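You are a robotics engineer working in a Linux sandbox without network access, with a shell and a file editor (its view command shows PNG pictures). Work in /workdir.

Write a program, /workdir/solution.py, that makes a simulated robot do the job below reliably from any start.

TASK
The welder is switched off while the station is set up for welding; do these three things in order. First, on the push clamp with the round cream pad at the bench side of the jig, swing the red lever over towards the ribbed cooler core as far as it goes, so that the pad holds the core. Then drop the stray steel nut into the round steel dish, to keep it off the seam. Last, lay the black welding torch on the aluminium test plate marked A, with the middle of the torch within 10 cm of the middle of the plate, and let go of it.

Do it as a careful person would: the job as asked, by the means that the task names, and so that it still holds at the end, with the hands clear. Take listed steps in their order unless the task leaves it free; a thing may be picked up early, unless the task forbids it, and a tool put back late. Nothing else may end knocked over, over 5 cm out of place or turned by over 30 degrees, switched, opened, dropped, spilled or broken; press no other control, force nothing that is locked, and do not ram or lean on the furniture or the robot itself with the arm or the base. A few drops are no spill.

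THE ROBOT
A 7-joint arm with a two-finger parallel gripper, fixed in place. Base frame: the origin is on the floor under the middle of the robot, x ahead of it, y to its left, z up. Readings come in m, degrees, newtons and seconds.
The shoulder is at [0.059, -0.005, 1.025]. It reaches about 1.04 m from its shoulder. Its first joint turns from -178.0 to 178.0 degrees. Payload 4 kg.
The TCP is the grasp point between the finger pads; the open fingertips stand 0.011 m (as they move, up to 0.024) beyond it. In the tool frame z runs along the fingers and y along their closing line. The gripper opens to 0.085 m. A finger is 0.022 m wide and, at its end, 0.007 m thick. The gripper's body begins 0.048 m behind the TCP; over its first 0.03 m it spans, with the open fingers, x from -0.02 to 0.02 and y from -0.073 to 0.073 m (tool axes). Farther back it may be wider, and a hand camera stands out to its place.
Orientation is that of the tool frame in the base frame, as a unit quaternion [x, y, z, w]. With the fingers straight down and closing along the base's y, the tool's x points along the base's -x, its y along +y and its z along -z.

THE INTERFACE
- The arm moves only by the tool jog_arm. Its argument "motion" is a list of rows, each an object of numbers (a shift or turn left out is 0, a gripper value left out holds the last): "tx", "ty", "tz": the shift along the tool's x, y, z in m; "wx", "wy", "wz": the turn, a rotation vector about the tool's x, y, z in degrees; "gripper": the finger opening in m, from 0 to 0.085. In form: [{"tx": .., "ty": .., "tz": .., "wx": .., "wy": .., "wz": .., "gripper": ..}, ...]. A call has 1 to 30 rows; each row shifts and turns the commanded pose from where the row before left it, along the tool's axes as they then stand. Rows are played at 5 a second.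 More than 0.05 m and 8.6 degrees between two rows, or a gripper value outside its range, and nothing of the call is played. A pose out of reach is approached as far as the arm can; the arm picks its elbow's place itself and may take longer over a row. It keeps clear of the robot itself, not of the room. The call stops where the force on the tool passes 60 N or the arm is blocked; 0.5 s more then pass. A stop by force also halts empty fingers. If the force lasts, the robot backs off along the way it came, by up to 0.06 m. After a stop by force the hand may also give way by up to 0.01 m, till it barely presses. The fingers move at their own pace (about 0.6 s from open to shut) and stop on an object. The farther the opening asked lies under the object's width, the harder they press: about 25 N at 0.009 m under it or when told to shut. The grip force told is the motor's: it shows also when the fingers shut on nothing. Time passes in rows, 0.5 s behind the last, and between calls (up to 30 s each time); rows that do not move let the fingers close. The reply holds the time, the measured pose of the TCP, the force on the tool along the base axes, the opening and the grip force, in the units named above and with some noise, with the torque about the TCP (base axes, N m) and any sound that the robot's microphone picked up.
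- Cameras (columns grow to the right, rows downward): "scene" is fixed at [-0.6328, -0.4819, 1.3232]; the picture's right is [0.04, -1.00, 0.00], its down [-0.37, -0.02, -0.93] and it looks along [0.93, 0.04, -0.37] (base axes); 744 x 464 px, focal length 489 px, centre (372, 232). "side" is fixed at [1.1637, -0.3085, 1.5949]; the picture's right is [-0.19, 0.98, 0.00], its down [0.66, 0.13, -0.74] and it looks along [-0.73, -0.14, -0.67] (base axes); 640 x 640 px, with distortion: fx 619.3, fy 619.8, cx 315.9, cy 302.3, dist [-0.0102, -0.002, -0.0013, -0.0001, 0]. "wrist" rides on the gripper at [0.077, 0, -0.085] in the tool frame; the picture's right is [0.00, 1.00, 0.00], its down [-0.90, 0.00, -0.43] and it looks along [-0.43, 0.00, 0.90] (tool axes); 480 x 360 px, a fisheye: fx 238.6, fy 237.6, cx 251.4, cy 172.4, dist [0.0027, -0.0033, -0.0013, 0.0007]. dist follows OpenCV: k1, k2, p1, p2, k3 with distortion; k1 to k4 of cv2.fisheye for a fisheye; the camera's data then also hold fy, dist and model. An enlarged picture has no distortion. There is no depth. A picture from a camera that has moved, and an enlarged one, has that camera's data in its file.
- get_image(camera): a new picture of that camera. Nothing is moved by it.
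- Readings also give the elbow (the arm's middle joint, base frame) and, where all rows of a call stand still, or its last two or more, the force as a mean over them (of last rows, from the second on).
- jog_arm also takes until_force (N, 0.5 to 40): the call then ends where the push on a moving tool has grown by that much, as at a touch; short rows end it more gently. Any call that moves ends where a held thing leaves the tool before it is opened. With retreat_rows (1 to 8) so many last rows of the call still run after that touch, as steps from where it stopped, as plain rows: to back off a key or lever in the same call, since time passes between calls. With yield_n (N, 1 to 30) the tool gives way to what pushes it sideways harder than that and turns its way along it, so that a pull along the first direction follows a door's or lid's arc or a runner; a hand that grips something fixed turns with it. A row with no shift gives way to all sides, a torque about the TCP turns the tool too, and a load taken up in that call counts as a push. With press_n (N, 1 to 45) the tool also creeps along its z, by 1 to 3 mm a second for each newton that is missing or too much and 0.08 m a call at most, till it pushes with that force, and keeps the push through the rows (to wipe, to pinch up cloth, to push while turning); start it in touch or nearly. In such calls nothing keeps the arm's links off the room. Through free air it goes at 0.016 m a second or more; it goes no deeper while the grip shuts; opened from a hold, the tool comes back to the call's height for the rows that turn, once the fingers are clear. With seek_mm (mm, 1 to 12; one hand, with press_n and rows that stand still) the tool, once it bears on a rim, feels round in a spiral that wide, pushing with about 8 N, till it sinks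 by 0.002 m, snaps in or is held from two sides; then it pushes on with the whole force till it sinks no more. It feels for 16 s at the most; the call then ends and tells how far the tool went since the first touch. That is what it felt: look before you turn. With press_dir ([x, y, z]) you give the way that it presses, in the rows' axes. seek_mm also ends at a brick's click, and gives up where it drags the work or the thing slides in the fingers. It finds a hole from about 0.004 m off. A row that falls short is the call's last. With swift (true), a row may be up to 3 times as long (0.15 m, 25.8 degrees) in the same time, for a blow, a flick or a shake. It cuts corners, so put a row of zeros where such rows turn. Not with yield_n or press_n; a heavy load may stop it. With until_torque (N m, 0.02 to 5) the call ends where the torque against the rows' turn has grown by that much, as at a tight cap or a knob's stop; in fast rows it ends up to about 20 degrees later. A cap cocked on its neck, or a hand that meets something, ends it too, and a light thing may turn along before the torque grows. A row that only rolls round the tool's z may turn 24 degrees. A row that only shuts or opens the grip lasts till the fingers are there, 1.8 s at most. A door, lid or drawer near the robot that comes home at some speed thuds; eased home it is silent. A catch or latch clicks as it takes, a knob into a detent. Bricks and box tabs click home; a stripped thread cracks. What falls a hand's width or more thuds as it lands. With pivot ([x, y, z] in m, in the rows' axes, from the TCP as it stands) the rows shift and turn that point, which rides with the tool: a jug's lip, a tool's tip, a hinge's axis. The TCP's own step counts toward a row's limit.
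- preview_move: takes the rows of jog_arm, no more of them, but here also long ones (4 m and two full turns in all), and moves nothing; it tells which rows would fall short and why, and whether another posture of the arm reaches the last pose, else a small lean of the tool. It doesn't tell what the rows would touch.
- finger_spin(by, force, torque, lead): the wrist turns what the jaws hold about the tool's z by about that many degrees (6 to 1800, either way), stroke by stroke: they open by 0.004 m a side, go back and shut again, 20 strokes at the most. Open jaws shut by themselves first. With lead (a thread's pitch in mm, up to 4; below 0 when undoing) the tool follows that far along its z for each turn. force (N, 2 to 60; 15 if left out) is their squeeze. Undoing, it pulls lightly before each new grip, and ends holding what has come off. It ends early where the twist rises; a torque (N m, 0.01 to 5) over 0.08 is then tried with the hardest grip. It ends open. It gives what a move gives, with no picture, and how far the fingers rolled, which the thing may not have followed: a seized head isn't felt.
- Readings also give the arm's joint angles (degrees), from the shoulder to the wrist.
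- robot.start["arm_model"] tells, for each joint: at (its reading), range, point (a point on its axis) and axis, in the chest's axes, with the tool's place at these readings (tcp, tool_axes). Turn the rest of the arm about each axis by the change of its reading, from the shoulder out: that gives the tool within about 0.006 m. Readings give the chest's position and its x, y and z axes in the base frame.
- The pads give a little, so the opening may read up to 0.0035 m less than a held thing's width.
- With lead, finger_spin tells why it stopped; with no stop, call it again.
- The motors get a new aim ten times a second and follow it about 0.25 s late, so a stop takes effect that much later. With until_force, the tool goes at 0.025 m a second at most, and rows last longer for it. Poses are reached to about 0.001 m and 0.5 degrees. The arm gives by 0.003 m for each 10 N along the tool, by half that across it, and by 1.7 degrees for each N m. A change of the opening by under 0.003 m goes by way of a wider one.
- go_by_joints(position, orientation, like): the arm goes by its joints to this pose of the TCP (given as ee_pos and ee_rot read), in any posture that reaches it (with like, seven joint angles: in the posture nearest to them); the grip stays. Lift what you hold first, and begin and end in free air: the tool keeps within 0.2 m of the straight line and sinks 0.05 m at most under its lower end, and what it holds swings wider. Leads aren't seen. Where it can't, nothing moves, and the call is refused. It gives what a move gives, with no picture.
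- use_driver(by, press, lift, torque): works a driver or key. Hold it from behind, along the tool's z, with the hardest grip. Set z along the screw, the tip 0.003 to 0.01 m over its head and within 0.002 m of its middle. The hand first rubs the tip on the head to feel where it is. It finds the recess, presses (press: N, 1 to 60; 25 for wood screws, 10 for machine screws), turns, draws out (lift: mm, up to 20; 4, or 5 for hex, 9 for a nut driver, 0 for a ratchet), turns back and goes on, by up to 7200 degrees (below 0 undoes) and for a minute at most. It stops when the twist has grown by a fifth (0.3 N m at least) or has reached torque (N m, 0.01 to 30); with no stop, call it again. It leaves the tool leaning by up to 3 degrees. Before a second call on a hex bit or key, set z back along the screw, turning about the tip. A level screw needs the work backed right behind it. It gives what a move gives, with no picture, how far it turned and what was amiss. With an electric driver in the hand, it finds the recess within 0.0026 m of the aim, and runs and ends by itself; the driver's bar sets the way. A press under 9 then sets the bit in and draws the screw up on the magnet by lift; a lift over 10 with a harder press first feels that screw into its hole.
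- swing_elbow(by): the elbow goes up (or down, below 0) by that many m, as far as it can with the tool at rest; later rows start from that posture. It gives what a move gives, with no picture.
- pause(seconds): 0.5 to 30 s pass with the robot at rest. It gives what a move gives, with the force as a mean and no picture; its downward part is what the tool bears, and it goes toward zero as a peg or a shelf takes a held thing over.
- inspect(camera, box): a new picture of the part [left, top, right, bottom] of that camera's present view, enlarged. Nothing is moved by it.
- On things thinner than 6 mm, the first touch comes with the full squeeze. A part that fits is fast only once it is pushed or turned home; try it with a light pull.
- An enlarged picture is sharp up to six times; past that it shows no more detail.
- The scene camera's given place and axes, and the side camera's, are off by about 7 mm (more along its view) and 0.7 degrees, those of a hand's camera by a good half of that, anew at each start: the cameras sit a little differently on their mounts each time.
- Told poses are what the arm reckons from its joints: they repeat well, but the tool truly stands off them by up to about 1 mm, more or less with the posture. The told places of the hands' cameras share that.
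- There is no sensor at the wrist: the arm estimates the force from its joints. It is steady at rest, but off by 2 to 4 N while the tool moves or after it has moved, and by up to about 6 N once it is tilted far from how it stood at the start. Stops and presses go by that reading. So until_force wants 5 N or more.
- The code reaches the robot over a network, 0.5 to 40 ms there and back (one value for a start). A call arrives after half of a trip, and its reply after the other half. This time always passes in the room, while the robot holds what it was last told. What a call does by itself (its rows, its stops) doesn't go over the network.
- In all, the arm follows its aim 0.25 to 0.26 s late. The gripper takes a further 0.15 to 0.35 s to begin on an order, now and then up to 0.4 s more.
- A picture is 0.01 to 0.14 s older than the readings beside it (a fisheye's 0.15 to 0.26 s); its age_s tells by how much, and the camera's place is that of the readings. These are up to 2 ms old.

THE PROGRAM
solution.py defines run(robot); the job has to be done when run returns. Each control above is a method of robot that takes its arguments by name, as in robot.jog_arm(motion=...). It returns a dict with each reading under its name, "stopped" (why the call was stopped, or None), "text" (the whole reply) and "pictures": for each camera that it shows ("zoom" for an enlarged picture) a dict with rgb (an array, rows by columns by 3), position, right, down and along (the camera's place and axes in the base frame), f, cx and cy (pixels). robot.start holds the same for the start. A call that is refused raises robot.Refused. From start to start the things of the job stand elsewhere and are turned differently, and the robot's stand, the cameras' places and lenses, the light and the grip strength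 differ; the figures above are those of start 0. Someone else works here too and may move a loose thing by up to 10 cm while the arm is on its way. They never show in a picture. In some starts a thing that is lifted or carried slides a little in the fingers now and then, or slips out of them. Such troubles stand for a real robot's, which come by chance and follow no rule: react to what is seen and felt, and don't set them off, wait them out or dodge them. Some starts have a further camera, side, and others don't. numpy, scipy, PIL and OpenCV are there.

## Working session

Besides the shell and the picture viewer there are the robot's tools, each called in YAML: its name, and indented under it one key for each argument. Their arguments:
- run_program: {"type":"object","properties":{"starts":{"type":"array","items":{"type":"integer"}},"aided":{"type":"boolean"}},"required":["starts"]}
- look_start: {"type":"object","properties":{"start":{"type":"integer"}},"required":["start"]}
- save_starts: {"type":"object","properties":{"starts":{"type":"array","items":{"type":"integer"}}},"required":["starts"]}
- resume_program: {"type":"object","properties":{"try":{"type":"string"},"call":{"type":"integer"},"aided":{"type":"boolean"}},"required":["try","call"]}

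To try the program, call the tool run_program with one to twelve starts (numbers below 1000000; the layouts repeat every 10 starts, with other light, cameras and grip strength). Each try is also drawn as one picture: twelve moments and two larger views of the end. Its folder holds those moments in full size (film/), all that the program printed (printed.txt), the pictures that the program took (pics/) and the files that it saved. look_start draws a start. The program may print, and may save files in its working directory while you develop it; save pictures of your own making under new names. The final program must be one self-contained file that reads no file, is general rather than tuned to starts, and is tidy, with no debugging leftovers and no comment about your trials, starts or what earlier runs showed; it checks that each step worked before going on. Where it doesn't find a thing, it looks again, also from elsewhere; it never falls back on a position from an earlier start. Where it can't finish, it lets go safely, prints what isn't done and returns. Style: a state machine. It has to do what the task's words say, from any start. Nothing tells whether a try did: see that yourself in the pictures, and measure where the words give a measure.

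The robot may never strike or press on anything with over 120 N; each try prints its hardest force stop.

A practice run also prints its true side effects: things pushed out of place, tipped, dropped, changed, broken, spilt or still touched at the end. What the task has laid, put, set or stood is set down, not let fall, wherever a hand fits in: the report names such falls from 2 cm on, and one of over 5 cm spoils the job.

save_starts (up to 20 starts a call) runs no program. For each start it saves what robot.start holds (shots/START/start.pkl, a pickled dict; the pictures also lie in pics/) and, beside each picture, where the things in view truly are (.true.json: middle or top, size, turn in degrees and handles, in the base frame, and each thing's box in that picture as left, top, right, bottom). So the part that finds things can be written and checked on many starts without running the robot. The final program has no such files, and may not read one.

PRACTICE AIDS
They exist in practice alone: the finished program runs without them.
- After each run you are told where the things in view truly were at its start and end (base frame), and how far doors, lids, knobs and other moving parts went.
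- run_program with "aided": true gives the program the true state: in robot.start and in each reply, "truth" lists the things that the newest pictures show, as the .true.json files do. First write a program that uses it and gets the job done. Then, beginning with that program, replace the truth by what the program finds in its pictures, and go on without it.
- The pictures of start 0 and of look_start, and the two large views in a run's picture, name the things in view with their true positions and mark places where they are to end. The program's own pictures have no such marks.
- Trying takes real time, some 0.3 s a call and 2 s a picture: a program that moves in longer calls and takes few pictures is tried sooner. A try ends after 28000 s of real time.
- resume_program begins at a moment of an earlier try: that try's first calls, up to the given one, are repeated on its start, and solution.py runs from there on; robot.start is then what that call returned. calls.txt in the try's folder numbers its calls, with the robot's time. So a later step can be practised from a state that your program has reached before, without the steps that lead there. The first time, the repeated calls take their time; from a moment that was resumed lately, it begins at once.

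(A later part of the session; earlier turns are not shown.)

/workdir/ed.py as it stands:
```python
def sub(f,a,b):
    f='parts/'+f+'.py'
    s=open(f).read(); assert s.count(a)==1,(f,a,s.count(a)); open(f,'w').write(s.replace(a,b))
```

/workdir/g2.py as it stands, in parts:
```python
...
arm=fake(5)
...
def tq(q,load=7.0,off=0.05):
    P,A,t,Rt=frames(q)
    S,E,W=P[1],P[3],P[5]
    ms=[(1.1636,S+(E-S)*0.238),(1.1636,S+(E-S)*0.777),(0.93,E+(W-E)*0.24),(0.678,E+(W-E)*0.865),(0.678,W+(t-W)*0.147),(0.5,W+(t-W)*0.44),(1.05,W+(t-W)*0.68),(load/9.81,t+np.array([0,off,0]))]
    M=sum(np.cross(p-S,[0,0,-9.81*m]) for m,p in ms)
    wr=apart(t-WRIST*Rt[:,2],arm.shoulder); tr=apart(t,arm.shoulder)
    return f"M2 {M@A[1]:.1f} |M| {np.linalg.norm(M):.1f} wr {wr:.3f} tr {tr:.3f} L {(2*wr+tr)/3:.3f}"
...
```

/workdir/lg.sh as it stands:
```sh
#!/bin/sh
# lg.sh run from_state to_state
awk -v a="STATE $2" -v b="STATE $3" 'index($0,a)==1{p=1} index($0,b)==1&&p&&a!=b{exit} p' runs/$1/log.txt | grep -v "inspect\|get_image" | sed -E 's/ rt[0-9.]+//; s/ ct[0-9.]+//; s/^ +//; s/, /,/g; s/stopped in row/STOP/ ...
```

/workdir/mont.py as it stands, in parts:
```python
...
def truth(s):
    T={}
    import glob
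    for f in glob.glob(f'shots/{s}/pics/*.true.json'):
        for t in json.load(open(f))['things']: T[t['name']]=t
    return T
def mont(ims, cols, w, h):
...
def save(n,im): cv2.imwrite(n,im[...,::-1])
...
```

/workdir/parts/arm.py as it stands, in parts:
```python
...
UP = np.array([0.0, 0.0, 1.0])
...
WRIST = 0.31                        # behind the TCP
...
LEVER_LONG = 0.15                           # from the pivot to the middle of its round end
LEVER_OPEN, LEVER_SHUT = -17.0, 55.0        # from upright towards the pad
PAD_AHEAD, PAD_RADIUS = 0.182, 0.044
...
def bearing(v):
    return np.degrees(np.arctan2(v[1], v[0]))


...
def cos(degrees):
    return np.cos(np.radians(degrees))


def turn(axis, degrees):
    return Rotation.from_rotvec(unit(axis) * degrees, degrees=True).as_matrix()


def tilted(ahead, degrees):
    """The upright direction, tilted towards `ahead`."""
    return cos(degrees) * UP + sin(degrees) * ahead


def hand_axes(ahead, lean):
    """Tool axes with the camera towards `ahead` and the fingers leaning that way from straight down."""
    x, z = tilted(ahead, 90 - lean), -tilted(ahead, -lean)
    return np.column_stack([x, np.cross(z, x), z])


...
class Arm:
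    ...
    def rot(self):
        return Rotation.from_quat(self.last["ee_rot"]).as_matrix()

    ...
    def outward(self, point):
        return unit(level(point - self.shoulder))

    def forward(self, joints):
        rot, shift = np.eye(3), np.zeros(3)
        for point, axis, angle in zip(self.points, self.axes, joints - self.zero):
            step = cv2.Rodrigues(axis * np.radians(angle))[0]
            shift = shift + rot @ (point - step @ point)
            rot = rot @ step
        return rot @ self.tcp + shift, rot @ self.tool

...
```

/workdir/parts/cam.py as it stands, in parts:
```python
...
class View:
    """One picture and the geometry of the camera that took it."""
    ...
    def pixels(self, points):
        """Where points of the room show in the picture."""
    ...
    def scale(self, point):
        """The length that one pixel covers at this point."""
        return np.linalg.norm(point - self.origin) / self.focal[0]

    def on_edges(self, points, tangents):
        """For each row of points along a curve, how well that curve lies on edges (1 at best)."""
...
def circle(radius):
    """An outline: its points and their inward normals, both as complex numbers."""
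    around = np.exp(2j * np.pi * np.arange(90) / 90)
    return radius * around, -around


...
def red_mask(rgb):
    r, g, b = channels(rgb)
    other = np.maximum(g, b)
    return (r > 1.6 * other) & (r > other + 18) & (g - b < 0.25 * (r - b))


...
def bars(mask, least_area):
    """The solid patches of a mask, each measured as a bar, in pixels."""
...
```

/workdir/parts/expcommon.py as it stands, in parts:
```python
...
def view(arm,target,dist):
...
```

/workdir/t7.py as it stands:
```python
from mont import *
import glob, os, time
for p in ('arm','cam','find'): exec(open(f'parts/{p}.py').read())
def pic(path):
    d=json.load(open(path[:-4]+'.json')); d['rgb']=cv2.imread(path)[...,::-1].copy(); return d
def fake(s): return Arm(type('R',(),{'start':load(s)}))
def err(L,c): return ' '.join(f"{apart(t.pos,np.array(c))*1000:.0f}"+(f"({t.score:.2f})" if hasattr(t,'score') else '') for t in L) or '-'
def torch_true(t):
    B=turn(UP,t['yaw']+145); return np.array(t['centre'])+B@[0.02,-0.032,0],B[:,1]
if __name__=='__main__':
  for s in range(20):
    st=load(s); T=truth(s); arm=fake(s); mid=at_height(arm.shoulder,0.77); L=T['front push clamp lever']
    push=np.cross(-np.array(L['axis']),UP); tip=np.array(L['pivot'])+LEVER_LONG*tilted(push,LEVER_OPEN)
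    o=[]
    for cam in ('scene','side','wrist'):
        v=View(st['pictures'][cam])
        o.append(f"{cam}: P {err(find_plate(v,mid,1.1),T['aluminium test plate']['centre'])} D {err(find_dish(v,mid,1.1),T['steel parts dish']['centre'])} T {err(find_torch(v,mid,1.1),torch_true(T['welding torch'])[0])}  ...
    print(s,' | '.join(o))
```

```bash
cd /workdir && cat > g3.py <<'E'
from g2 import *
def post(pos,rot,q3):
    def miss(j):
        p,r=arm.forward(j); return np.r_[1000*(p-pos),300*cv2.Rodrigues(r@rot.T)[0].ravel(),10*(j[2]-q3)]
    seed=[bearing(pos-WRIST*rot[:,2]-arm.shoulder),35,q3,60,0,60,0]
    f=least_squares(miss,np.clip(seed,arm.low+1,arm.high-1),bounds=(arm.low,arm.high),max_nfev=100)
    return f.x if np.linalg.norm(f.fun)<1 else None
def show(n,pos,rot,q3=0):
    q=post(np.array(pos),rot,q3); print(n,None if q is None else (np.round(q).astype(int).tolist(),tq(q)))
my=np.array([0,-1.,0])
if __name__=='__main__':
  for q3 in (-40,-20,0,20,40): show(f'pick9 q3={q3}',[0.582,-0.638,0.80],hand_axes(my,40),q3)
  for lean in (40,45):
    for dy in (0,0.02,0.04,0.06): show(f'pick9 lean{lean} dy{dy}',[0.582,-0.638+dy,0.80],hand_axes(my,lean))
  for lean in (40,45):
    for ang in (0,12,24,36):
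      for near in (0,0.024,0.04):
        h=turn(UP,ang)@my; P=np.array([0.43,-0.77,0.82]); P=P-near*arm.outward(P)
        show(f'lay5 lean{lean} ang{ang} near{near}',P+0.055*h,hand_axes(h,lean))
  for lean in (20,25,30,35,40,45): show(f'collar5 {lean}',[0.582,-0.611,0.80],hand_axes(my,lean))
E
python g3.py
```

```text
pick9 q3=-40 ([-52, 75, -40, 43, 84, 60, -84], 'M2 34.9 |M| 35.0 wr 0.682 tr 0.824 L 0.729')
pick9 q3=-20 ([-46, 72, -20, 44, 64, 53, -82], 'M2 34.9 |M| 34.9 wr 0.682 tr 0.824 L 0.729')
pick9 q3=0 ([-40, 70, 0, 44, 43, 46, -75], 'M2 34.8 |M| 34.8 wr 0.682 tr 0.824 L 0.729')
pick9 q3=20 ([-34, 71, 20, 45, 19, 42, -65], 'M2 34.4 |M| 34.8 wr 0.682 tr 0.824 L 0.729')
pick9 q3=40 ([-28, 73, 40, 45, -8, 41, -52], 'M2 33.8 |M| 34.7 wr 0.682 tr 0.824 L 0.729')
pick9 lean40 dy0 ([-40, 70, 0, 44, 43, 46, -75], 'M2 34.8 |M| 34.8 wr 0.682 tr 0.824 L 0.729')
pick9 lean40 dy0.02 ([-39, 68, 0, 49, 45, 45, -79], 'M2 34.1 |M| 34.2 wr 0.669 tr 0.809 L 0.716')
pick9 lean40 dy0.04 ([-37, 66, 0, 54, 47, 44, -83], 'M2 33.5 |M| 33.6 wr 0.657 tr 0.794 L 0.703')
pick9 lean40 dy0.06 ([-36, 65, 0, 58, 49, 43, -87], 'M2 32.9 |M| 33.0 wr 0.645 tr 0.779 L 0.690')
pick9 lean45 dy0 ([-39, 70, 0, 49, 54, 43, -86], 'M2 34.4 |M| 34.5 wr 0.669 tr 0.824 L 0.721')
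pick9 lean45 dy0.02 ([-37, 68, 0, 54, 56, 43, -90], 'M2 33.8 |M| 33.9 wr 0.657 tr 0.809 L 0.708')
pick9 lean45 dy0.04 ([-36, 66, 0, 58, 58, 42, -94], 'M2 33.2 |M| 33.3 wr 0.645 tr 0.794 L 0.695')
pick9 lean45 dy0.06 ([-35, 65, 0, 62, 60, 42, -98], 'M2 32.6 |M| 32.7 wr 0.633 tr 0.779 L 0.682')
lay5 lean40 ang0 near0 None
lay5 lean40 ang0 near0.024 ([-59, 73, 0, 34, 30, 41, -48], 'M2 36.3 |M| 36.4 wr 0.703 tr 0.880 L 0.762')
lay5 lean40 ang0 near0.04 ([-59, 70, 0, 42, 33, 38, -51], 'M2 35.6 |M| 35.6 wr 0.687 tr 0.864 L 0.746')
lay5 lean40 ang12 near0 ([-62, 76, 0, 26, 16, 40, -25], 'M2 37.2 |M| 37.2 wr 0.715 tr 0.908 L 0.779')
lay5 lean40 ang12 near0.024 ([-62, 70, 0, 40, 20, 32, -30], 'M2 36.1 |M| 36.1 wr 0.691 tr 0.884 L 0.755')
lay5 lean40 ang12 near0.04 ([-62, 67, 0, 47, 22, 29, -32], 'M2 35.4 |M| 35.4 wr 0.675 tr 0.868 L 0.739')
lay5 lean40 ang24 near0 ([-64, 75, 0, 30, 2, 36, -3], 'M2 37.1 |M| 37.1 wr 0.710 tr 0.909 L 0.777')
lay5 lean40 ang24 near0.024 ([-64, 69, 0, 42, 3, 29, -4], 'M2 36.0 |M| 36.0 wr 0.686 tr 0.885 L 0.753')
lay5 lean40 ang24 near0.04 ([-64, 67, 0, 49, 3, 25, -4], 'M2 35.3 |M| 35.3 wr 0.670 tr 0.869 L 0.737')
lay5 lean40 ang36 near0 ([-67, 76, 0, 28, -13, 38, 20], 'M2 37.2 |M| 37.2 wr 0.713 tr 0.909 L 0.778')
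lay5 lean40 ang36 near0.024 ([-67, 70, 0, 41, -16, 31, 23], 'M2 36.0 |M| 36.1 wr 0.689 tr 0.885 L 0.754')
lay5 lean40 ang36 near0.04 ([-67, 67, 0, 48, -18, 27, 26], 'M2 35.3 |M| 35.3 wr 0.673 tr 0.869 L 0.738')
lay5 lean45 ang0 near0 ([-59, 76, 0, 30, 36, 39, -52], 'M2 37.0 |M| 37.0 wr 0.710 tr 0.904 L 0.775')
lay5 lean45 ang0 near0.024 ([-58, 71, 0, 42, 42, 34, -60], 'M2 35.9 |M| 35.9 wr 0.686 tr 0.880 L 0.751')
lay5 lean45 ang0 near0.04 ([-58, 68, 0, 49, 46, 31, -65], 'M2 35.1 |M| 35.2 wr 0.670 tr 0.864 L 0.735')
lay5 lean45 ang12 near0 ([-61, 73, 0, 38, 26, 28, -35], 'M2 36.7 |M| 36.7 wr 0.696 tr 0.908 L 0.767')
lay5 lean45 ang12 near0.024 ([-61, 68, 0, 48, 32, 23, -42], 'M2 35.6 |M| 35.6 wr 0.672 tr 0.884 L 0.743')
lay5 lean45 ang12 near0.04 ([-61, 66, 0, 54, 37, 20, -47], 'M2 34.9 |M| 34.9 wr 0.656 tr 0.868 L 0.727')
lay5 lean45 ang24 near0 ([-64, 72, 0, 40, 4, 23, -5], 'M2 36.6 |M| 36.6 wr 0.690 tr 0.909 L 0.763')
lay5 lean45 ang24 near0.024 ([-64, 68, 0, 50, 5, 17, -6], 'M2 35.5 |M| 35.5 wr 0.666 tr 0.885 L 0.739')
lay5 lean45 ang24 near0.04 None
lay5 lean45 ang36 near0 ([-67, 72, 0, 39, -21, 26, 28], 'M2 36.6 |M| 36.7 wr 0.693 tr 0.909 L 0.765')
lay5 lean45 ang36 near0.024 ([-67, 68, 0, 49, -27, 21, 35], 'M2 35.6 |M| 35.6 wr 0.669 tr 0.885 L 0.741')
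lay5 lean45 ang36 near0.04 ([-67, 66, 0, 55, -32, 18, 40], 'M2 34.8 |M| 34.9 wr 0.653 tr 0.869 L 0.725')
collar5 20 None
collar5 25 ([-43, 73, 0, 29, 21, 62, -55], 'M2 35.2 |M| 35.2 wr 0.709 tr 0.804 L 0.741')
collar5 30 ([-41, 70, 0, 39, 28, 54, -62], 'M2 34.7 |M| 34.7 wr 0.693 tr 0.804 L 0.730')
collar5 35 ([-40, 68, 0, 45, 36, 48, -71], 'M2 34.3 |M| 34.3 wr 0.678 tr 0.804 L 0.720')
collar5 40 ([-38, 67, 0, 51, 46, 44, -81], 'M2 33.9 |M| 34.0 wr 0.665 tr 0.804 L 0.711')
collar5 45 ([-37, 67, 0, 55, 57, 42, -92], 'M2 33.6 |M| 33.7 wr 0.653 tr 0.804 L 0.703')
```

```bash
cd /workdir && for s in 0 1 5 7 9 14; do echo == $s; ./lg.sh 009_start$s push_lever seek_dish 170 | grep -v truth; done
```

```text
== 0
STATE push_lever t 34.0 bench 0.768
#15 go_by t 38.7 p [0.3954,-0.6192,1.0626] F [-2.5,2.8,1.0] w 0.0851 q [-49,32,2,76,40,42,-64] 
#16 jog_a t 40.8 p [0.3953,-0.6191,1.0628] F [-2.1,2.6,0.8] w 0.0112 q [-49,32,2,76,40,42,-64] 
#17 jog_a t 47.3 p [0.3932,-0.7557,1.0641] F [-2.3,2.2,2.1] w 0.0112 q [-59,50,-2,43,32,51,-44] 
#18 jog_a t 48.6 p [0.3932,-0.7714,1.0557] F [-2.6,1.9,2.8] w 0.0112 q [-60,52,-3,39,31,52,-43] 
#19 jog_a t 54.5 p [0.3932,-0.8062,1.0322] F [-4.4,7.2,4.1] w 0.0123 q [-61,60,-2,26,29,56,-39] STOP 27: force
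#20 jog_a t 55.5 p [0.3952,-0.7945,1.0273] F [-1.1,1.0,-1.8] w 0.0112 q [-60,58,-2,32,29,54,-41] STOP 3: the held thing left the tool; the commanded pose is now t
#21 jog_a t 57.0 p [0.3933,-0.7352,1.1127] F [-0.9,1.3,2.1] w 0.0112 q [-57,46,-1,41,29,57,-42] 
#22 jog_a t 59.0 p [0.3935,-0.735,1.1131] F [-1.0,1.8,2.5] w 0.0851 q [-57,46,-1,41,29,57,-42] 
STATE check_lever t 59.0 bench 0.768
#23 go_by t 65.9 p [0.2056,-0.6517,1.1605] F [0.1,0.7,2.0] w 0.0851 q [-97,28,-1,72,-54,61,80] 
lever_angle -> 52.222
== 1
STATE push_lever t 29.3 bench 0.766
#15 go_by t 34.0 p [0.3947,-0.6216,1.0601] F [0.5,-0.2,3.0] w 0.0851 q [-50,33,0,76,42,43,-65] 
#16 jog_a t 35.9 p [0.3942,-0.6225,1.0602] F [1.2,-0.1,3.2] w 0.0112 q [-50,33,0,76,42,43,-65] 
#17 jog_a t 42.4 p [0.3924,-0.7582,1.0608] F [3.3,0.5,3.0] w 0.0117 q [-60,50,-4,44,34,51,-45] 
#18 jog_a t 43.7 p [0.392,-0.7748,1.0527] F [3.4,0.2,4.9] w 0.0117 q [-60,53,-5,39,33,52,-44] 
#19 jog_a t 49.4 p [0.3932,-0.8078,1.0325] F [0.5,5.7,6.1] w 0.0132 q [-61,60,-5,26,31,56,-40] STOP 26: force
#20 jog_a t 50.3 p [0.3924,-0.8012,1.0407] F [1.9,-0.2,4.3] w 0.0108 q [-61,58,-4,30,31,54,-41] STOP 3: the held thing left the tool; the commanded pose is now t
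#21 jog_a t 51.8 p [0.3939,-0.7372,1.1001] F [1.0,-1.1,2.5] w 0.0108 q [-58,46,-2,43,32,55,-45] 
#22 jog_a t 53.5 p [0.394,-0.7372,1.0998] F [0.0,-1.0,3.6] w 0.0851 q [-58,46,-2,43,32,55,-45] 
STATE check_lever t 53.5 bench 0.766
#23 go_by t 60.5 p [0.2036,-0.6544,1.1598] F [3.2,-1.2,3.6] w 0.0851 q [-98,28,-1,71,-54,60,80] 
lever_angle -> 52.776
== 5
STATE push_lever t 33.5 bench 0.766
#15 go_by t 38.5 p [0.615,-0.4104,1.0608] F [-0.8,1.9,-2.0] w 0.0853 q [-51,33,-1,75,-44,49,73] 
#16 jog_a t 40.4 p [0.6149,-0.4101,1.0603] F [-1.0,2.2,-2.3] w 0.0105 q [-51,33,-1,75,-45,49,73] 
#17 jog_a t 46.9 p [0.748,-0.4113,1.0628] F [-3.5,0.4,-1.5] w 0.0105 q [-40,47,4,48,-38,54,55] 
#18 jog_a t 48.5 p [0.7688,-0.4113,1.053] F [-2.4,0.0,0.4] w 0.0105 q [-39,50,4,43,-38,55,53] 
#19 jog_a t 53.9 p [0.7975,-0.4138,1.0303] F [-6.4,4.7,1.9] w 0.0112 q [-37,57,5,34,-37,57,50] STOP 25: force
#20 jog_a t 55.6 p [0.7277,-0.4139,1.0996] F [0.5,2.3,-1.1] w 0.0105 q [-42,45,3,46,-37,59,54] 
#21 jog_a t 58.0 p [0.7274,-0.413,1.0994] F [-0.1,1.3,-0.5] w 0.0853 q [-42,45,3,46,-37,59,54] 
STATE check_lever t 58.0 bench 0.766
#22 go_by t 65.4 p [0.6515,-0.2213,1.1581] F [-2.4,-0.4,-1.2] w 0.0853 q [-1,20,2,84,54,52,-79] 
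lever_angle -> 53.383
== 7
STATE push_lever t 32.7 bench 0.771
#15 go_by t 37.8 p [0.6198,-0.3094,1.0646] F [0.6,0.0,3.1] w 0.0851 q [-44,24,-2,89,-46,40,72] 
#16 jog_a t 39.7 p [0.6196,-0.3093,1.0655] F [0.4,-0.3,2.5] w 0.0109 q [-44,24,-2,89,-46,40,72] 
#17 jog_a t 46.2 p [0.7563,-0.3102,1.0664] F [-0.1,-0.3,1.7] w 0.0109 q [-31,39,4,64,-39,44,54] 
#18 jog_a t 48.3 p [0.7721,-0.3098,1.0579] F [0.3,0.8,3.4] w 0.0109 q [-30,41,5,61,-39,44,53] 
#19 jog_a t 54.1 p [0.8066,-0.3065,1.0326] F [-6.5,1.3,6.0] w 0.0128 q [-28,46,5,55,-38,44,51] STOP 27: force
#20 jog_a t 55.1 p [0.7956,-0.3104,1.0445] F [-0.6,0.2,2.6] w 0.0099 q [-30,45,4,57,-38,44,52] STOP 3: the held thing left the tool; the commanded pose is now t
#21 jog_a t 57.4 p [0.7368,-0.3065,1.1] F [0.4,0.2,2.0] w 0.0099 q [-32,35,4,64,-37,48,53] 
#22 jog_a t 59.3 p [0.7368,-0.3065,1.0999] F [1.0,-0.4,2.0] w 0.0848 q [-32,35,4,64,-37,48,53] 
STATE check_lever t 59.3 bench 0.771
#23 go_by t 66.9 p [0.6525,-0.1207,1.1642] F [0.5,-1.3,1.4] w 0.0848 q [10,21,0,82,56,62,-86] 
lever_angle -> 52.555
== 9
STATE push_lever t 30.5 bench 0.768
#16 go_by t 35.7 p [0.6168,-0.3109,1.0628] F [-2.1,1.6,1.8] w 0.0851 q [-44,24,-2,90,-47,40,72] 
#17 jog_a t 37.4 p [0.6168,-0.3108,1.063] F [-2.5,1.5,1.9] w 0.0112 q [-44,24,-2,90,-47,40,72] 
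#18 jog_a t 43.9 p [0.7498,-0.3103,1.0651] F [-4.5,1.8,1.8] w 0.0115 q [-32,38,4,66,-39,43,55] 
#19 jog_a t 46.2 p [0.7705,-0.3118,1.0556] F [-2.3,0.9,-0.5] w 0.0112 q [-30,41,4,62,-38,44,53] 
#20 jog_a t 50.2 p [0.7989,-0.3118,1.0309] F [-3.0,-1.6,1.2] w 0.0112 q [-30,46,4,56,-38,44,52] STOP 18: the force on the tool passed its limit at 60 N (the read
#21 jog_a t 52.6 p [0.729,-0.3099,1.1016] F [-3.8,-0.1,0.7] w 0.0112 q [-33,35,4,64,-37,48,53] 
#22 jog_a t 54.7 p [0.729,-0.3099,1.1014] F [-3.8,0.1,1.3] w 0.0851 q [-33,35,4,64,-37,48,53] 
STATE check_lever t 54.7 bench 0.768
#23 go_by t 62.5 p [0.6524,-0.1211,1.1615] F [-2.8,-0.5,1.8] w 0.0851 q [10,21,0,83,56,62,-87] 
lever_angle -> 52.568
== 14
STATE push_lever t 47.6 bench 0.768
#27 go_by t 52.9 p [0.6165,0.2962,1.0633] F [0.3,-1.2,-0.4] w 0.0851 q [42,23,1,92,47,39,-72] 
#28 jog_a t 54.8 p [0.6165,0.2961,1.0634] F [0.4,-0.8,-0.4] w 0.0112 q [42,23,1,92,47,39,-72] 
#29 jog_a t 61.3 p [0.7528,0.2964,1.0636] F [-2.2,-0.3,0.1] w 0.0116 q [30,37,-3,67,38,42,-54] 
#30 jog_a t 62.7 p [0.7688,0.296,1.0554] F [-0.7,-0.2,0.9] w 0.0116 q [29,40,-4,64,38,42,-52] 
#31 jog_a t 67.1 p [0.803,0.2939,1.0295] F [-0.4,-0.1,0.3] w 0.0211 q [28,45,-4,59,37,41,-50] STOP 20: the force on the tool passed its limit at 60 N (the read
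#32 jog_a t 68.8 p [0.732,0.2944,1.1002] F [0.5,0.4,-1.1] w 0.0106 q [31,34,-4,67,36,46,-51] 
#33 jog_a t 71.0 p [0.7322,0.2937,1.1007] F [0.4,0.0,-0.7] w 0.0851 q [31,34,-4,67,36,46,-51] 
STATE check_lever t 71.0 bench 0.768
#34 go_by t 78.7 p [0.6507,0.1077,1.1615] F [0.7,0.9,-0.2] w 0.0851 q [-14,21,-2,82,-56,64,88] 
lever_angle -> 53.615
```

```bash
cd /workdir && ls runs/009_start14; cat runs/009_start14/printed.txt; grep -h "60 N" runs/009_start*/log.txt | cut -c1-400; grep -h "60 N" runs/009_start*/calls.txt | cut -c1-400; ./lg.sh 009_start0 grip_nut carry_nut 200
```

```text
calls.txt
film
film.png
log.txt
pics
printed.txt
solution.py
Done: the clamp is shut, the nut is in the dish and the torch lies on plate A.
survey seek_clamp push_lever check_lever seek_dish seek_nut grip_nut carry_nut drop_nut check_nut seek_torch grip_torch lay_torch check_torch
      #31 jog_a t 67.1 p [0.803, 0.2939, 1.0295] F [-0.4, -0.1, 0.3] w 0.0211 q [28, 45, -4, 59, 37, 41, -50] stopped in row 20: the force on the tool passed its limit at 60 N (the read rt5.1
      #20 jog_a t 50.2 p [0.7989, -0.3118, 1.0309] F [-3.0, -1.6, 1.2] w 0.0112 q [-30, 46, 4, 56, -38, 44, 52] stopped in row 18: the force on the tool passed its limit at 60 N (the read rt4.1
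STATE grip_nut t 80.3 bench 0.768
#37 go_by t 82.9 p [0.0306,-0.4312,0.8672] F [-0.4,-0.4,0.3] w 0.0851 q [-94,29,0,104,0,46,28] 
find_nut -> [([0.0303,-0.4295,0.7818] [1.0,0.0,0.0] 0.784)]
#40 jog_a t 85.8 p [0.0308,-0.431,0.8676] F [0.0,-0.3,0.2] w 0.0403 q [-94,29,0,104,0,46,28] 
#41 jog_a t 88.5 p [0.0301,-0.4298,0.8138] F [0.1,-1.2,2.4] w 0.0403 q [-94,34,0,108,0,38,28] 
#42 jog_a t 90.4 p [0.03,-0.4301,0.8066] F [0.1,-1.0,3.0] w 0.0403 q [-94,35,0,108,0,36,28] STOP 7: force
#43 jog_a t 91.2 p [0.0298,-0.4303,0.8084] F [0.5,-1.4,0.8] w 0.0403 q [-94,35,0,108,0,37,28] 
#44 jog_a t 92.9 p [0.0298,-0.4303,0.8084] F [0.2,-1.4,1.1] w 0.0 q [-94,35,0,108,0,37,28] 
#45 jog_a t 94.6 p [0.0298,-0.4303,0.8084] F [0.3,-1.4,1.0] w 0.04 q [-94,35,0,108,0,37,28] 
truth lever -0.0  nut [0.009,-0.452,0.78] 180.0 dish [0.672,-0.256,0.791] -75.0 torch [0.149,-0.562,0.788] 125.0 plate [0.03,-0.43,0.773] 180.0
STATE lose_nut t 94.6 bench 0.768
#46 jog_a t 96.5 p [0.0302,-0.4306,0.9326] F [-1.2,0.2,-0.8] w 0.04 q [-94,23,1,100,0,57,28] 
#47 jog_a t 98.3 p [0.0303,-0.4306,0.9314] F [-1.3,0.1,-0.6] w 0.0851 q [-93,23,1,99,0,57,28] 
truth lever -0.0  nut [0.009,-0.452,0.78] 180.0 dish [0.672,-0.256,0.791] -75.0 torch [0.149,-0.562,0.788] 125.0 plate [0.03,-0.43,0.773] 180.0
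STATE seek_nut t 98.3 bench 0.768
#48 go_by t 100.4 p [0.0354,-0.3683,1.0926] F [-0.6,-1.3,0.8] w 0.0851 q [-88,1,7,98,0,72,0] 
find_plate -> [([0.0305,-0.4315,0.7743] [1.0,0.0,0.0] 0.933)]
#51 go_by t 102.8 p [0.035,-0.3672,1.0586] F [-0.8,-0.3,1.4] w 0.0851 q [-88,2,7,103,-1,66,1] 
find_nut -> [([0.0103,-0.4536,0.7818] [1.0,0.0,0.0] 0.622)]
truth lever -0.0  nut [0.009,-0.452,0.78] 180.0 dish [0.672,-0.256,0.791] -75.0 torch [0.149,-0.562,0.788] 125.0 plate [0.03,-0.43,0.773] 180.0
STATE grip_nut t 103.8 bench 0.768
#54 go_by t 106.2 p [0.0104,-0.454,0.8673] F [-0.2,-0.3,0.2] w 0.0851 q [-95,32,2,100,-1,49,-22] 
find_nut -> [([0.0091,-0.4533,0.7818] [1.0,0.0,0.0] 0.607)]
#57 jog_a t 109.1 p [0.0105,-0.454,0.8678] F [-0.2,-0.8,0.1] w 0.0403 q [-95,31,2,100,-1,49,-22] 
#58 jog_a t 111.8 p [0.0097,-0.4531,0.8133] F [-0.5,-0.5,1.9] w 0.0403 q [-95,37,2,103,-2,41,-22] 
#59 jog_a t 114.5 p [0.0099,-0.4523,0.7985] F [0.2,-0.9,2.0] w 0.0403 q [-95,38,2,104,-2,38,-22] STOP 11: force
#60 jog_a t 115.2 p [0.009,-0.453,0.8006] F [0.6,-0.3,0.2] w 0.0403 q [-95,38,2,103,-2,39,-22] 
#61 jog_a t 116.8 p [0.0091,-0.4526,0.8006] F [0.2,-0.1,1.1] w 0.016 q [-95,38,2,103,-2,39,-22] 
truth lever -0.0  nut [0.009,-0.452,0.78] 180.0 dish [0.672,-0.256,0.791] -75.0 torch [0.149,-0.562,0.788] 125.0 plate [0.03,-0.43,0.773] 180.0
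```

```bash
cd /workdir && for s in 0 1 5 7 9 14; do echo == $s; sed -n '/STATE seek_clamp/,/STATE push_lever/p' runs/009_start$s/log.txt | grep -v truth | cut -c1-150 | sed -E 's/^ +//' | grep "find_\|inspect\|go_by"; done; ls runs/009_start14/pics | head -40
```

```text
== 0
find_levers -> [([0.4026,-0.6929,1.0797] None -0.773)] ct0.0
#10 go_by t 31.9 p [0.3198, -0.5227, 1.1792] F [-0.7, 0.8, 2.5] w 0.0851 q [-64, 4, -1, 101, 0, 21, -1]  rt3.8
find_levers -> [([0.395,-0.6862,1.0797] None -0.010)] ct0.0
#14 inspect {'camera': 'wrist', 'box': [148, 2, 360, 214]} rt3.0
find_levers -> [([0.3946,-0.6858,1.0797] None -0.001)] ct0.0
find_clamp -> [([0.3943,-0.7297,0.9363] [-0.0087,-1.0,0.0] 0.474)] ct1.4
== 1
find_levers -> [([0.4006,-0.6871,1.0771] None -0.767)] ct0.0
#10 go_by t 27.3 p [0.3172, -0.5177, 1.1783] F [1.0, -1.5, 5.5] w 0.0851 q [-63, 3, 1, 102, 0, 20, 0]  rt2.4
find_levers -> [([0.3934,-0.6894,1.0771] None -0.007)] ct0.0
#14 inspect {'camera': 'wrist', 'box': [153, 0, 360, 207]} rt2.4
find_levers -> [([0.393,-0.6887,1.0771] None -0.001)] ct0.0
find_clamp -> [([0.3922,-0.7325,0.9337] [-0.0175,-0.9998,0.0] 0.498)] ct0.7
== 5
find_levers -> [([0.8277,-0.3683,1.0773] None -0.852)] ct0.0
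#10 go_by t 31.4 p [0.6569, -0.286, 1.1767] F [-1.6, 0.2, -1.7] w 0.0853 q [-26, 15, -1, 89, 1, 22, -1]  rt3.0
find_levers -> [([0.6832,-0.4103,1.0773] None -0.150)] ct0.0
#14 inspect {'camera': 'wrist', 'box': [226, 62, 469, 306]} rt1.7
find_levers -> [([0.682,-0.4111,1.0773] None -0.001)] ct0.0
find_clamp -> [([0.7259,-0.4115,0.9339] [1.0,-0.0087,0.0] 0.494)] ct1.0
== 7
find_levers -> [([0.6865,-0.3059,1.082] None -0.697)] ct0.0
#10 go_by t 30.7 p [0.5248, -0.2273, 1.1992] F [1.6, -0.1, 1.9] w 0.0851 q [-34, -4, -7, 101, -1, 33, 2]  rt2.8
find_levers -> [([0.6872,-0.3098,1.082] None -0.004)] ct0.0
#14 inspect {'camera': 'wrist', 'box': [150, 0, 356, 205]} rt1.8
find_levers -> [([0.6862,-0.3094,1.082] None -0.001)] ct0.0
find_clamp -> [([0.7301,-0.309,0.9386] [1.0,0.0087,0.0] 0.462)] ct0.8
== 9
find_levers -> [] ct0.0
find_levers -> [([0.6837,-0.3,1.0796] None -0.692)] ct0.0
#11 go_by t 28.4 p [0.5216, -0.2219, 1.1967] F [-0.9, 1.0, 0.6] w 0.0851 q [-30, -4, -4, 102, -1, 33, 1]  rt3.2
find_levers -> [([0.6985,-0.3159,1.0796] None -0.022)] ct0.0
#15 inspect {'camera': 'wrist', 'box': [157, 0, 355, 198]} rt2.0
find_levers -> [([0.6839,-0.311,1.0796] None -0.015)] ct0.0
find_clamp -> [([0.7277,-0.311,0.9362] [1.0,0.0,0.0] 0.443)] ct1.1
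== 14
find_levers -> [([0.6856,0.3002,1.0798] None -0.694)] ct0.0
#10 go_by t 31.4 p [0.5232, 0.2235, 1.1966] F [2.0, -0.1, -0.5] w 0.0851 q [23, -4, -2, 102, 0, 33, 0]  rt2.5
find_levers -> [] ct0.0
find_levers -> [([0.6828,0.3036,1.0798] None -0.693)] ct0.0
#14 go_by t 33.3 p [0.521, 0.2265, 1.1965] F [1.8, 0.2, -0.2] w 0.0851 q [23, -4, -2, 102, -1, 33, 1]  rt0.7
find_levers -> [] ct0.0
find_levers -> [] ct0.0
#19 go_by t 39.9 p [0.4706, 0.3464, 1.2231] F [-0.3, 0.0, 0.3] w 0.0851 q [39, 30, -3, 34, 2, 107, -1]  rt3.7
find_levers -> [([0.6813,0.2946,1.0798] None -0.186)] ct0.0
#22 go_by t 45.5 p [0.5186, 0.2185, 1.1967] F [1.6, 1.3, -0.2] w 0.0851 q [26, -5, 1, 103, 0, 33, 1]  rt3.7
find_levers -> [([0.6838,0.2979,1.0798] None -0.004)] ct0.0
#26 inspect {'camera': 'wrist', 'box': [147, 0, 352, 204]} rt2.4
find_levers -> [([0.6828,0.2963,1.0798] None -0.002)] ct0.0
find_clamp -> [([0.7266,0.2963,0.9364] [1.0,0.0,0.0] 0.454)] ct0.9
000_scene.json
000_scene.png
000_side.json
000_side.png
000_wrist.json
000_wrist.png
002_scene.json
002_scene.png
006_zoom.json
006_zoom.png
007_zoom.json
007_zoom.png
009_zoom.json
009_zoom.png
010_scene.json
010_scene.png
013_wrist.json
013_wrist.png
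014_side.json
014_side.png
018_wrist.json
018_wrist.png
020_wrist.json
020_wrist.png
024_wrist.json
024_wrist.png
028_wrist.json
028_wrist.png
030_zoom.json
030_zoom.png
044_zoom.json
044_zoom.png
045_scene.json
045_scene.png
049_zoom.json
049_zoom.png
053_zoom.json
053_zoom.png
056_zoom.json
056_zoom.png
```

```bash
cd /workdir && python - <<'E'
from t7 import *
ims=[]
for n in ('013_wrist','018_wrist','028_wrist'):
    v=View(pic(f'runs/009_start14/pics/{n}.png')); m=red_mask(v.rgb)
    im=v.rgb.copy(); ims.append((n,im[0:240,120:400]))
    im=im.copy(); im[m]=(0,255,0); ims.append((n,im[0:240,120:400]))
    print(n,[(np.round(b.middle),round(b.length),round(b.width,1)) for b in bars(m,30)])
ims=ims[0::2]+ims[1::2]
save('v/a.png',mont(ims,3,420,360))
ims=[]
for s in (0,1,5,7,9,14):
    L=open(f'runs/009_start{s}/log.txt').read().split('STATE push_lever')[0]
    fs=sorted(glob.glob(f'runs/009_start{s}/pics/*_zoom.png'))
    f=fs[L.count(' inspect ')-1]; print(f)
    ims.append((s,pic(f)['rgb']))
save('v/b.png',mont(ims,3,420,420))
E
```

```text
013_wrist [(array([341., 286.]), 21, np.float64(5.9)), (array([ 90., 191.]), 33, np.float64(17.5)), (array([ 64., 148.]), 10, np.float64(5.5)), (array([474., 108.]), 14, np.float64(6.1)), (array([258., 120.]), 36, np.float64(14.3)), (array([446.,  11.]), 31, np.float64(8.2))]
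018_wrist [(array([342., 286.]), 19, np.float64(5.7)), (array([ 88., 195.]), 28, np.float64(7.7)), (array([ 95., 184.]), 29, np.float64(7.7)), (array([ 66., 147.]), 9, np.float64(5.4)), (array([338., 122.]), 22, np.float64(7.6)), (array([475., 110.]), 11, np.float64(5.3)), (array([262., 120.]), 36, np.float64(13.9)), (array([442.,  54.]), 10, np.float64(5.7)), (array([457.,  44.]), 33, np.float64(11.8)), (array([448.,  12.]), 31, np.float64(8.4))]
028_wrist [(array([340., 284.]), 21, np.float64(5.8)), (array([ 90., 189.]), 33, np.float64(17.5)), (array([ 64., 147.]), 9, np.float64(5.4)), (array([337., 119.]), 15, np.float64(5.9)), (array([473., 107.]), 16, np.float64(6.1)), (array([256., 116.]), 38, np.float64(13.7)), (array([449.,  42.]), 39, np.float64(15.3)), (array([444.,  11.]), 29, np.float64(8.9))]
runs/009_start0/pics/016_zoom.png
runs/009_start1/pics/016_zoom.png
runs/009_start5/pics/016_zoom.png
runs/009_start7/pics/016_zoom.png
runs/009_start9/pics/017_zoom.png
runs/009_start14/pics/030_zoom.png
```

View /workdir/v/a.png

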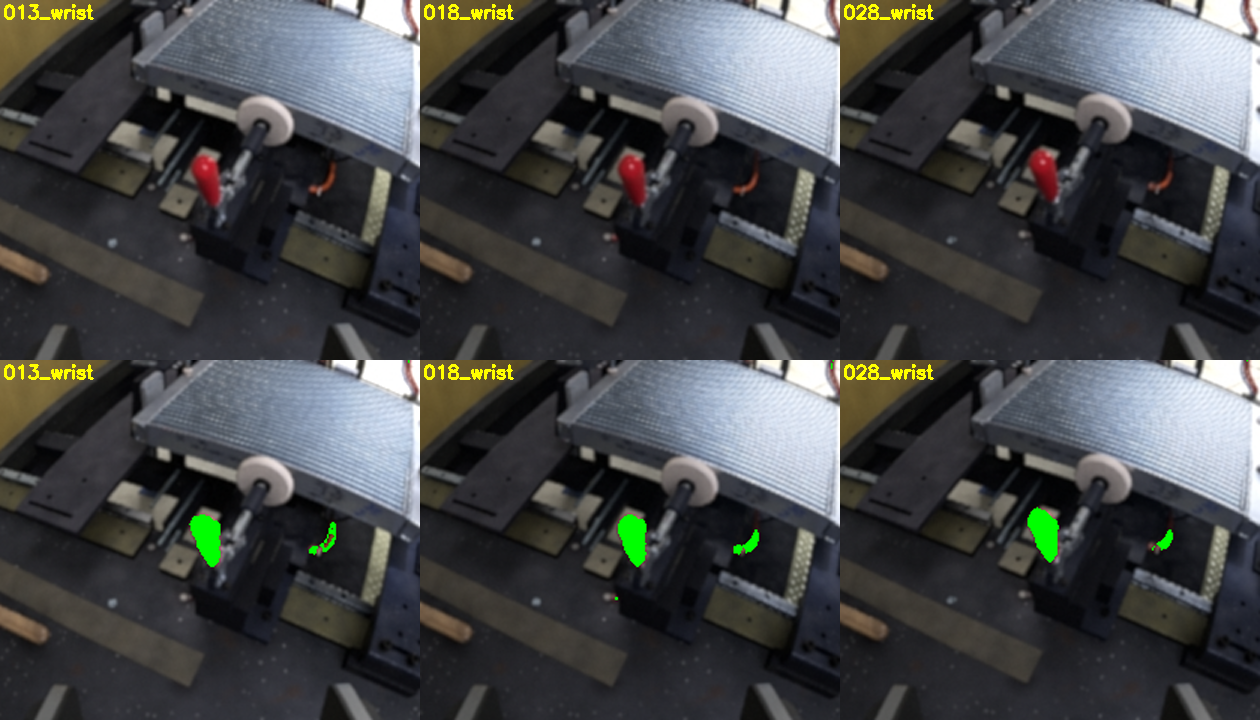

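View /workdir/v/b.png

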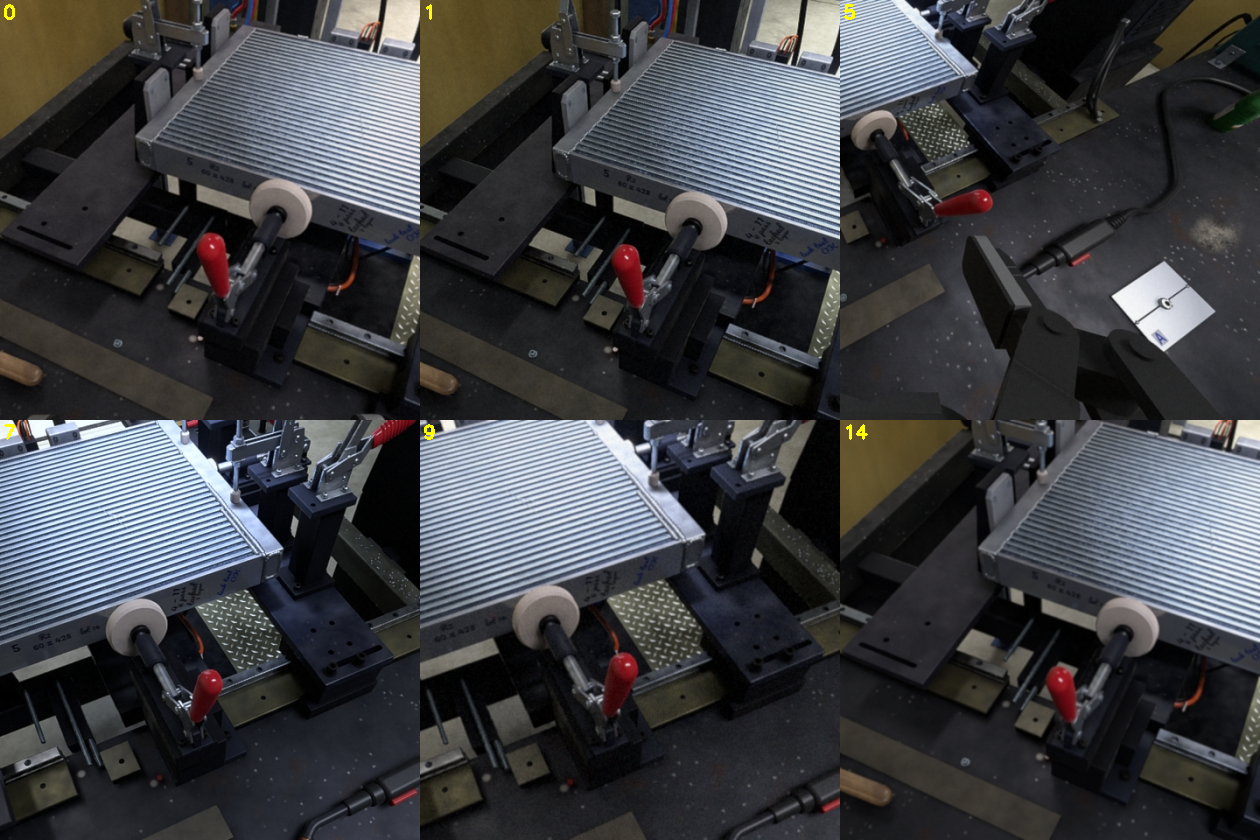

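```bash
cd /workdir && cat > t10.py <<'E'
from t7 import *
import re
cases=[]
for s in (0,1,5,7,9,14):
    L=open(f'runs/009_start{s}/log.txt').read().split('STATE push_lever')[0]
    f=sorted(glob.glob(f'runs/009_start{s}/pics/*_zoom.png'))[L.count(' inspect ')-1]
    cor=eval(re.findall(r'camera_correction -> (\[.*?\])',L)[-1]); tip=np.array(eval(re.findall(r'find_levers -> \[\((\[.*?\])',L)[-1]))
    cases.append((s,View(pic(f),cor),tip,truth(s)['front push clamp lever']))
def score(view,tip,img,blur,R,thick):
    flat, inward = circle(R)
    ways = [turn(UP, angle)[:, 0] for angle in np.arange(0, 360, 0.5)]
    tries = [(tip - LEVER_LONG * tilted(way, LEVER_OPEN), way, ahead) for way in ways for ahead in PAD_AHEAD + np.arange(-0.03, 0.03, 0.002)]
    pivots, pushes, aheads = map(np.array, zip(*tries))
    across = np.cross(UP, pushes)[:, None]
    points = (pivots + aheads[:, None] * pushes)[:, None] + flat.real[:, None] * across + flat.imag[:, None] * UP
    nrm=-(inward.real[:,None]*across+inward.imag[:,None]*UP)
    facing=np.sum(nrm*(view.origin-points),-1)>0
    points=points+thick*facing[...,None]*pushes[:,None]
    tang=inward.imag[:, None] * across - inward.real[:, None] * UP
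    g=cv2.GaussianBlur(img,(0,0),blur); sl=(cv2.Sobel(g,-1,1,0)+1j*cv2.Sobel(g,-1,0,1))*blur/8; edges=sl/(np.abs(sl)+0.025)
    px=view.pixels(points); w=(view.pixels(points+0.001*tang)-px)@[1,1j]
    met=cv2.remap(np.dstack([edges.real,edges.imag]).astype(np.float32),px.clip(-9,9999).astype(np.float32),None,cv2.INTER_LINEAR)@[1,1j]
    sc=np.mean(-np.abs(met)*np.cos(2*(np.angle(met)-np.angle(w))),axis=1)
    b=sc.argmax(); far=pushes@pushes[b]<cos(12)
    return sc[b],sc[far].max(),pushes[b],aheads[b]
if __name__=='__main__':
  chans={'grey':lambda c:np.log(c.mean(2)+12),'warm':lambda c:np.log(c[...,0]+12)*2-np.log(c[...,2]+12)*1.3}
  for cn,cf in chans.items():
   for blur,R,th in ((1,.044,0),(2,.044,0),(1,.044,.01),(1,.044,.015),(1,.045,.012),(2,.045,.012),(2,.046,.012)):
    o=[]
    for s,v,tip,T in cases:
        a,b,p,ah=score(v,tip,cf(v.rgb.astype(np.float32)),blur,R,th); push=np.cross(-np.array(T['axis']),UP)
        o.append(f"{a:.2f}/{b:.2f} {np.degrees(np.cross(push,p)[2]):+.1f} {ah:.3f}")
    print(cn,blur,R,th,' | '.join(o))
E
python t10.py
```

```text
grey 1 0.044 0 0.47/0.39 -0.5 0.184 | 0.50/0.40 -1.0 0.184 | 0.50/0.33 -0.5 0.176 | 0.46/0.33 +0.5 0.178 | 0.44/0.29 +0.0 0.176 | 0.45/0.38 +0.0 0.172
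grey 2 0.044 0 0.58/0.46 -0.0 0.182 | 0.59/0.45 -0.5 0.182 | 0.59/0.42 -0.5 0.186 | 0.59/0.45 +0.0 0.184 | 0.56/0.39 +0.0 0.182 | 0.53/0.47 +0.5 0.178
grey 1 0.044 0.01 0.63/0.33 -0.0 0.176 | 0.64/0.32 -0.5 0.178 | 0.75/0.33 -0.5 0.178 | 0.66/0.33 +0.0 0.176 | 0.62/0.33 +0.0 0.176 | 0.60/0.32 +0.0 0.172
grey 1 0.044 0.015 0.52/0.30 -0.0 0.176 | 0.52/0.33 -0.5 0.176 | 0.75/0.35 -0.5 0.176 | 0.58/0.34 +0.0 0.176 | 0.57/0.32 -0.5 0.176 | 0.52/0.34 +0.5 0.172
grey 1 0.045 0.012 0.49/0.31 -0.0 0.176 | 0.51/0.29 -0.5 0.178 | 0.75/0.30 -0.5 0.178 | 0.57/0.32 +0.0 0.178 | 0.54/0.33 -0.5 0.178 | 0.48/0.33 +0.0 0.172
grey 2 0.045 0.012 0.55/0.36 -0.0 0.176 | 0.54/0.40 -0.5 0.176 | 0.76/0.37 -0.5 0.178 | 0.61/0.40 +0.0 0.180 | 0.59/0.39 -0.5 0.178 | 0.53/0.37 +0.0 0.172
grey 2 0.046 0.012 0.49/0.33 -0.0 0.180 | 0.49/0.40 -0.5 0.180 | 0.72/0.38 +0.0 0.176 | 0.56/0.41 +0.0 0.180 | 0.53/0.35 -0.5 0.180 | 0.48/0.35 +0.0 0.174
warm 1 0.044 0 0.51/0.38 -0.5 0.184 | 0.51/0.39 -1.0 0.184 | 0.46/0.28 +0.0 0.176 | 0.49/0.34 +0.0 0.184 | 0.49/0.29 +0.0 0.176 | 0.48/0.35 +0.0 0.172
warm 2 0.044 0 0.60/0.47 -0.0 0.182 | 0.60/0.48 -0.5 0.182 | 0.57/0.34 +0.0 0.184 | 0.66/0.47 +0.0 0.184 | 0.65/0.39 +0.0 0.182 | 0.54/0.47 +0.0 0.176
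warm 1 0.044 0.01 0.68/0.33 -0.0 0.178 | 0.68/0.33 -0.5 0.178 | 0.72/0.30 +0.0 0.178 | 0.75/0.40 +0.0 0.178 | 0.72/0.39 +0.0 0.176 | 0.67/0.33 +0.0 0.172
warm 1 0.044 0.015 0.56/0.32 -0.0 0.176 | 0.55/0.33 -0.5 0.174 | 0.71/0.31 +0.0 0.176 | 0.62/0.38 +0.0 0.178 | 0.60/0.37 -0.5 0.176 | 0.55/0.30 +0.0 0.170
warm 1 0.045 0.012 0.56/0.32 -0.0 0.176 | 0.55/0.31 -0.5 0.176 | 0.70/0.29 +0.0 0.178 | 0.61/0.34 +0.0 0.178 | 0.61/0.37 +0.0 0.174 | 0.55/0.31 +0.0 0.170
warm 2 0.045 0.012 0.63/0.37 -0.0 0.176 | 0.63/0.35 -0.5 0.176 | 0.70/0.34 +0.0 0.176 | 0.72/0.42 +0.0 0.176 | 0.70/0.41 +0.0 0.174 | 0.63/0.36 +0.0 0.170
warm 2 0.046 0.012 0.57/0.35 -0.0 0.176 | 0.56/0.35 -0.5 0.176 | 0.67/0.35 +0.0 0.176 | 0.64/0.40 +0.0 0.176 | 0.63/0.40 +0.0 0.174 | 0.56/0.33 +0.0 0.170
```

```bash
cd /workdir && python - <<'E'
from t10 import *
for blur,R,th in ((1,.043,.008),(1,.043,.01),(1,.044,.008),(1,.0435,.009),(1,.042,.01)):
    o=[]
    for s,v,tip,T in cases:
        a,b,p,ah=score(v,tip,np.log(v.rgb.astype(np.float32).mean(2)+12),blur,R,th); push=np.cross(-np.array(T['axis']),UP)
        o.append(f"{a:.2f}/{b:.2f} {np.degrees(np.cross(push,p)[2]):+.1f} {ah:.3f}")
    print(blur,R,th,' | '.join(o))
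for s,v,tip,T in cases:
    push=np.cross(-np.array(T['axis']),UP); print(s,np.round((tip-np.array(T['pivot'])-LEVER_LONG*tilted(push,LEVER_OPEN))@np.array([push,np.cross(UP,push),UP]).T*1000,1))
E
```

```text
1 0.043 0.008 0.64/0.36 -0.0 0.178 | 0.65/0.36 -0.5 0.178 | 0.64/0.32 -0.5 0.180 | 0.66/0.36 +0.0 0.178 | 0.61/0.39 +0.0 0.178 | 0.59/0.31 +0.0 0.172
1 0.043 0.01 0.66/0.35 -0.0 0.178 | 0.68/0.36 -0.5 0.178 | 0.70/0.32 -0.5 0.178 | 0.70/0.35 +0.0 0.178 | 0.64/0.37 +0.0 0.176 | 0.62/0.30 +0.5 0.172
1 0.044 0.008 0.67/0.33 -0.0 0.178 | 0.68/0.34 -0.5 0.178 | 0.70/0.32 -0.5 0.180 | 0.70/0.32 +0.0 0.178 | 0.63/0.40 +0.0 0.178 | 0.62/0.30 +0.0 0.172
1 0.0435 0.009 0.66/0.34 -0.0 0.178 | 0.68/0.36 -0.5 0.178 | 0.69/0.32 +0.0 0.178 | 0.71/0.35 +0.0 0.178 | 0.64/0.39 +0.0 0.176 | 0.63/0.30 +0.0 0.172
1 0.042 0.01 0.57/0.37 -0.0 0.178 | 0.57/0.35 -1.0 0.178 | 0.62/0.35 -0.5 0.180 | 0.64/0.36 +0.0 0.178 | 0.54/0.35 +0.0 0.176 | 0.59/0.30 +0.5 0.172
0 [ 3.7  1.6 -1.7]
1 [ 6.6  0.  -4.3]
5 [-0.1 -4.1 -4.1]
7 [ 4.1 -2.4  0.6]
9 [ 1.8 -4.  -1.8]
14 [ 0.7  3.3 -1.6]
```

```bash
cd /workdir && python - <<'E'
from ed import sub
sub('arm',"PAD_AHEAD, PAD_RADIUS = 0.182, 0.044","PAD_AHEAD, PAD_RADIUS, PAD_THICK = 0.178, 0.0435, 0.009")
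sub('find',"0.045 < bar.length * view.scale(end) < 0.14","0.033 < bar.length * view.scale(end) < 0.14")
sub('find',"""        across = np.cross(UP, pushes)[:, None]
        points = (pivots + aheads[:, None] * pushes)[:, None] + flat.real[:, None] * across + flat.imag[:, None] * UP
        scores = view.on_edges(points, inward.imag[:, None] * across - inward.real[:, None] * UP)
""","""        radial = around.real[:, None] * np.cross(UP, pushes)[:, None] + around.imag[:, None] * UP
        rim = (pivots + aheads[:, None] * pushes)[:, None] + PAD_RADIUS * radial
        rim_shows = np.sum(radial * (view.origin - rim), axis=-1, keepdims=True) > 0
        scores = view.on_edges(rim + PAD_THICK * rim_shows * pushes[:, None], np.cross(radial, pushes[:, None]))
""")
sub('find',"    flat, inward = circle(PAD_RADIUS)\n","    around, _ = circle(1.0)\n")
sub('find',"clamp.score > 0.42","clamp.score > 0.48")
E
ls runs/004_start5/pics runs/004_start2/pics runs/006_start5/pics | grep png | tr '\n' ' '; python - <<'E'
from t7 import *
ims=[]
for s in (0,9,14):
    L=open(f'runs/009_start{s}/log.txt').read().split('torch_shift')[0]
    f=sorted(glob.glob(f'runs/009_start{s}/pics/*_zoom.png'))[L.count(' inspect ')-1]; ims.append((s,pic(f)['rgb']))
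fs=sorted(glob.glob('runs/004_start5/pics/*_wrist.png'))[-5:-2]
ims+=[(f[-13:],pic(f)['rgb']) for f in fs]
save('v/a.png',mont(ims,3,420,340))
E
```

```text
000_scene.png 000_side.png 000_wrist.png 003_wrist.png 004_zoom.png 006_wrist.png 007_zoom.png 009_wrist.png 010_zoom.png 016_wrist.png 017_zoom.png 020_wrist.png 021_zoom.png 023_wrist.png 033_wrist.png 034_zoom.png 036_wrist.png 037_zoom.png 040_wrist.png 044_wrist.png 048_wrist.png 049_side.png 050_scene.png 054_wrist.png 060_wrist.png 061_zoom.png 000_scene.png 000_side.png 000_wrist.png 003_wrist.png 004_zoom.png 006_wrist.png 007_zoom.png 009_wrist.png 010_zoom.png 016_wrist.png 017_zoom.png 019_wrist.png 020_zoom.png 023_wrist.png 032_wrist.png 033_zoom.png 036_wrist.png 037_zoom.png 039_wrist.png 044_wrist.png 047_wrist.png 048_side.png 049_scene.png 053_wrist.png 059_wrist.png 060_zoom.png 037_wrist.png 038_wrist.png 044_wrist.png 046_wrist.png 050_wrist.png 056_wrist.png 059_wrist.png 060_zoom.png 062_wrist.png 065_wrist.png 067_wrist.png 069_wrist.png 070_zoom.png 073_wrist.png 075_wrist.png 079_wrist.png 
```

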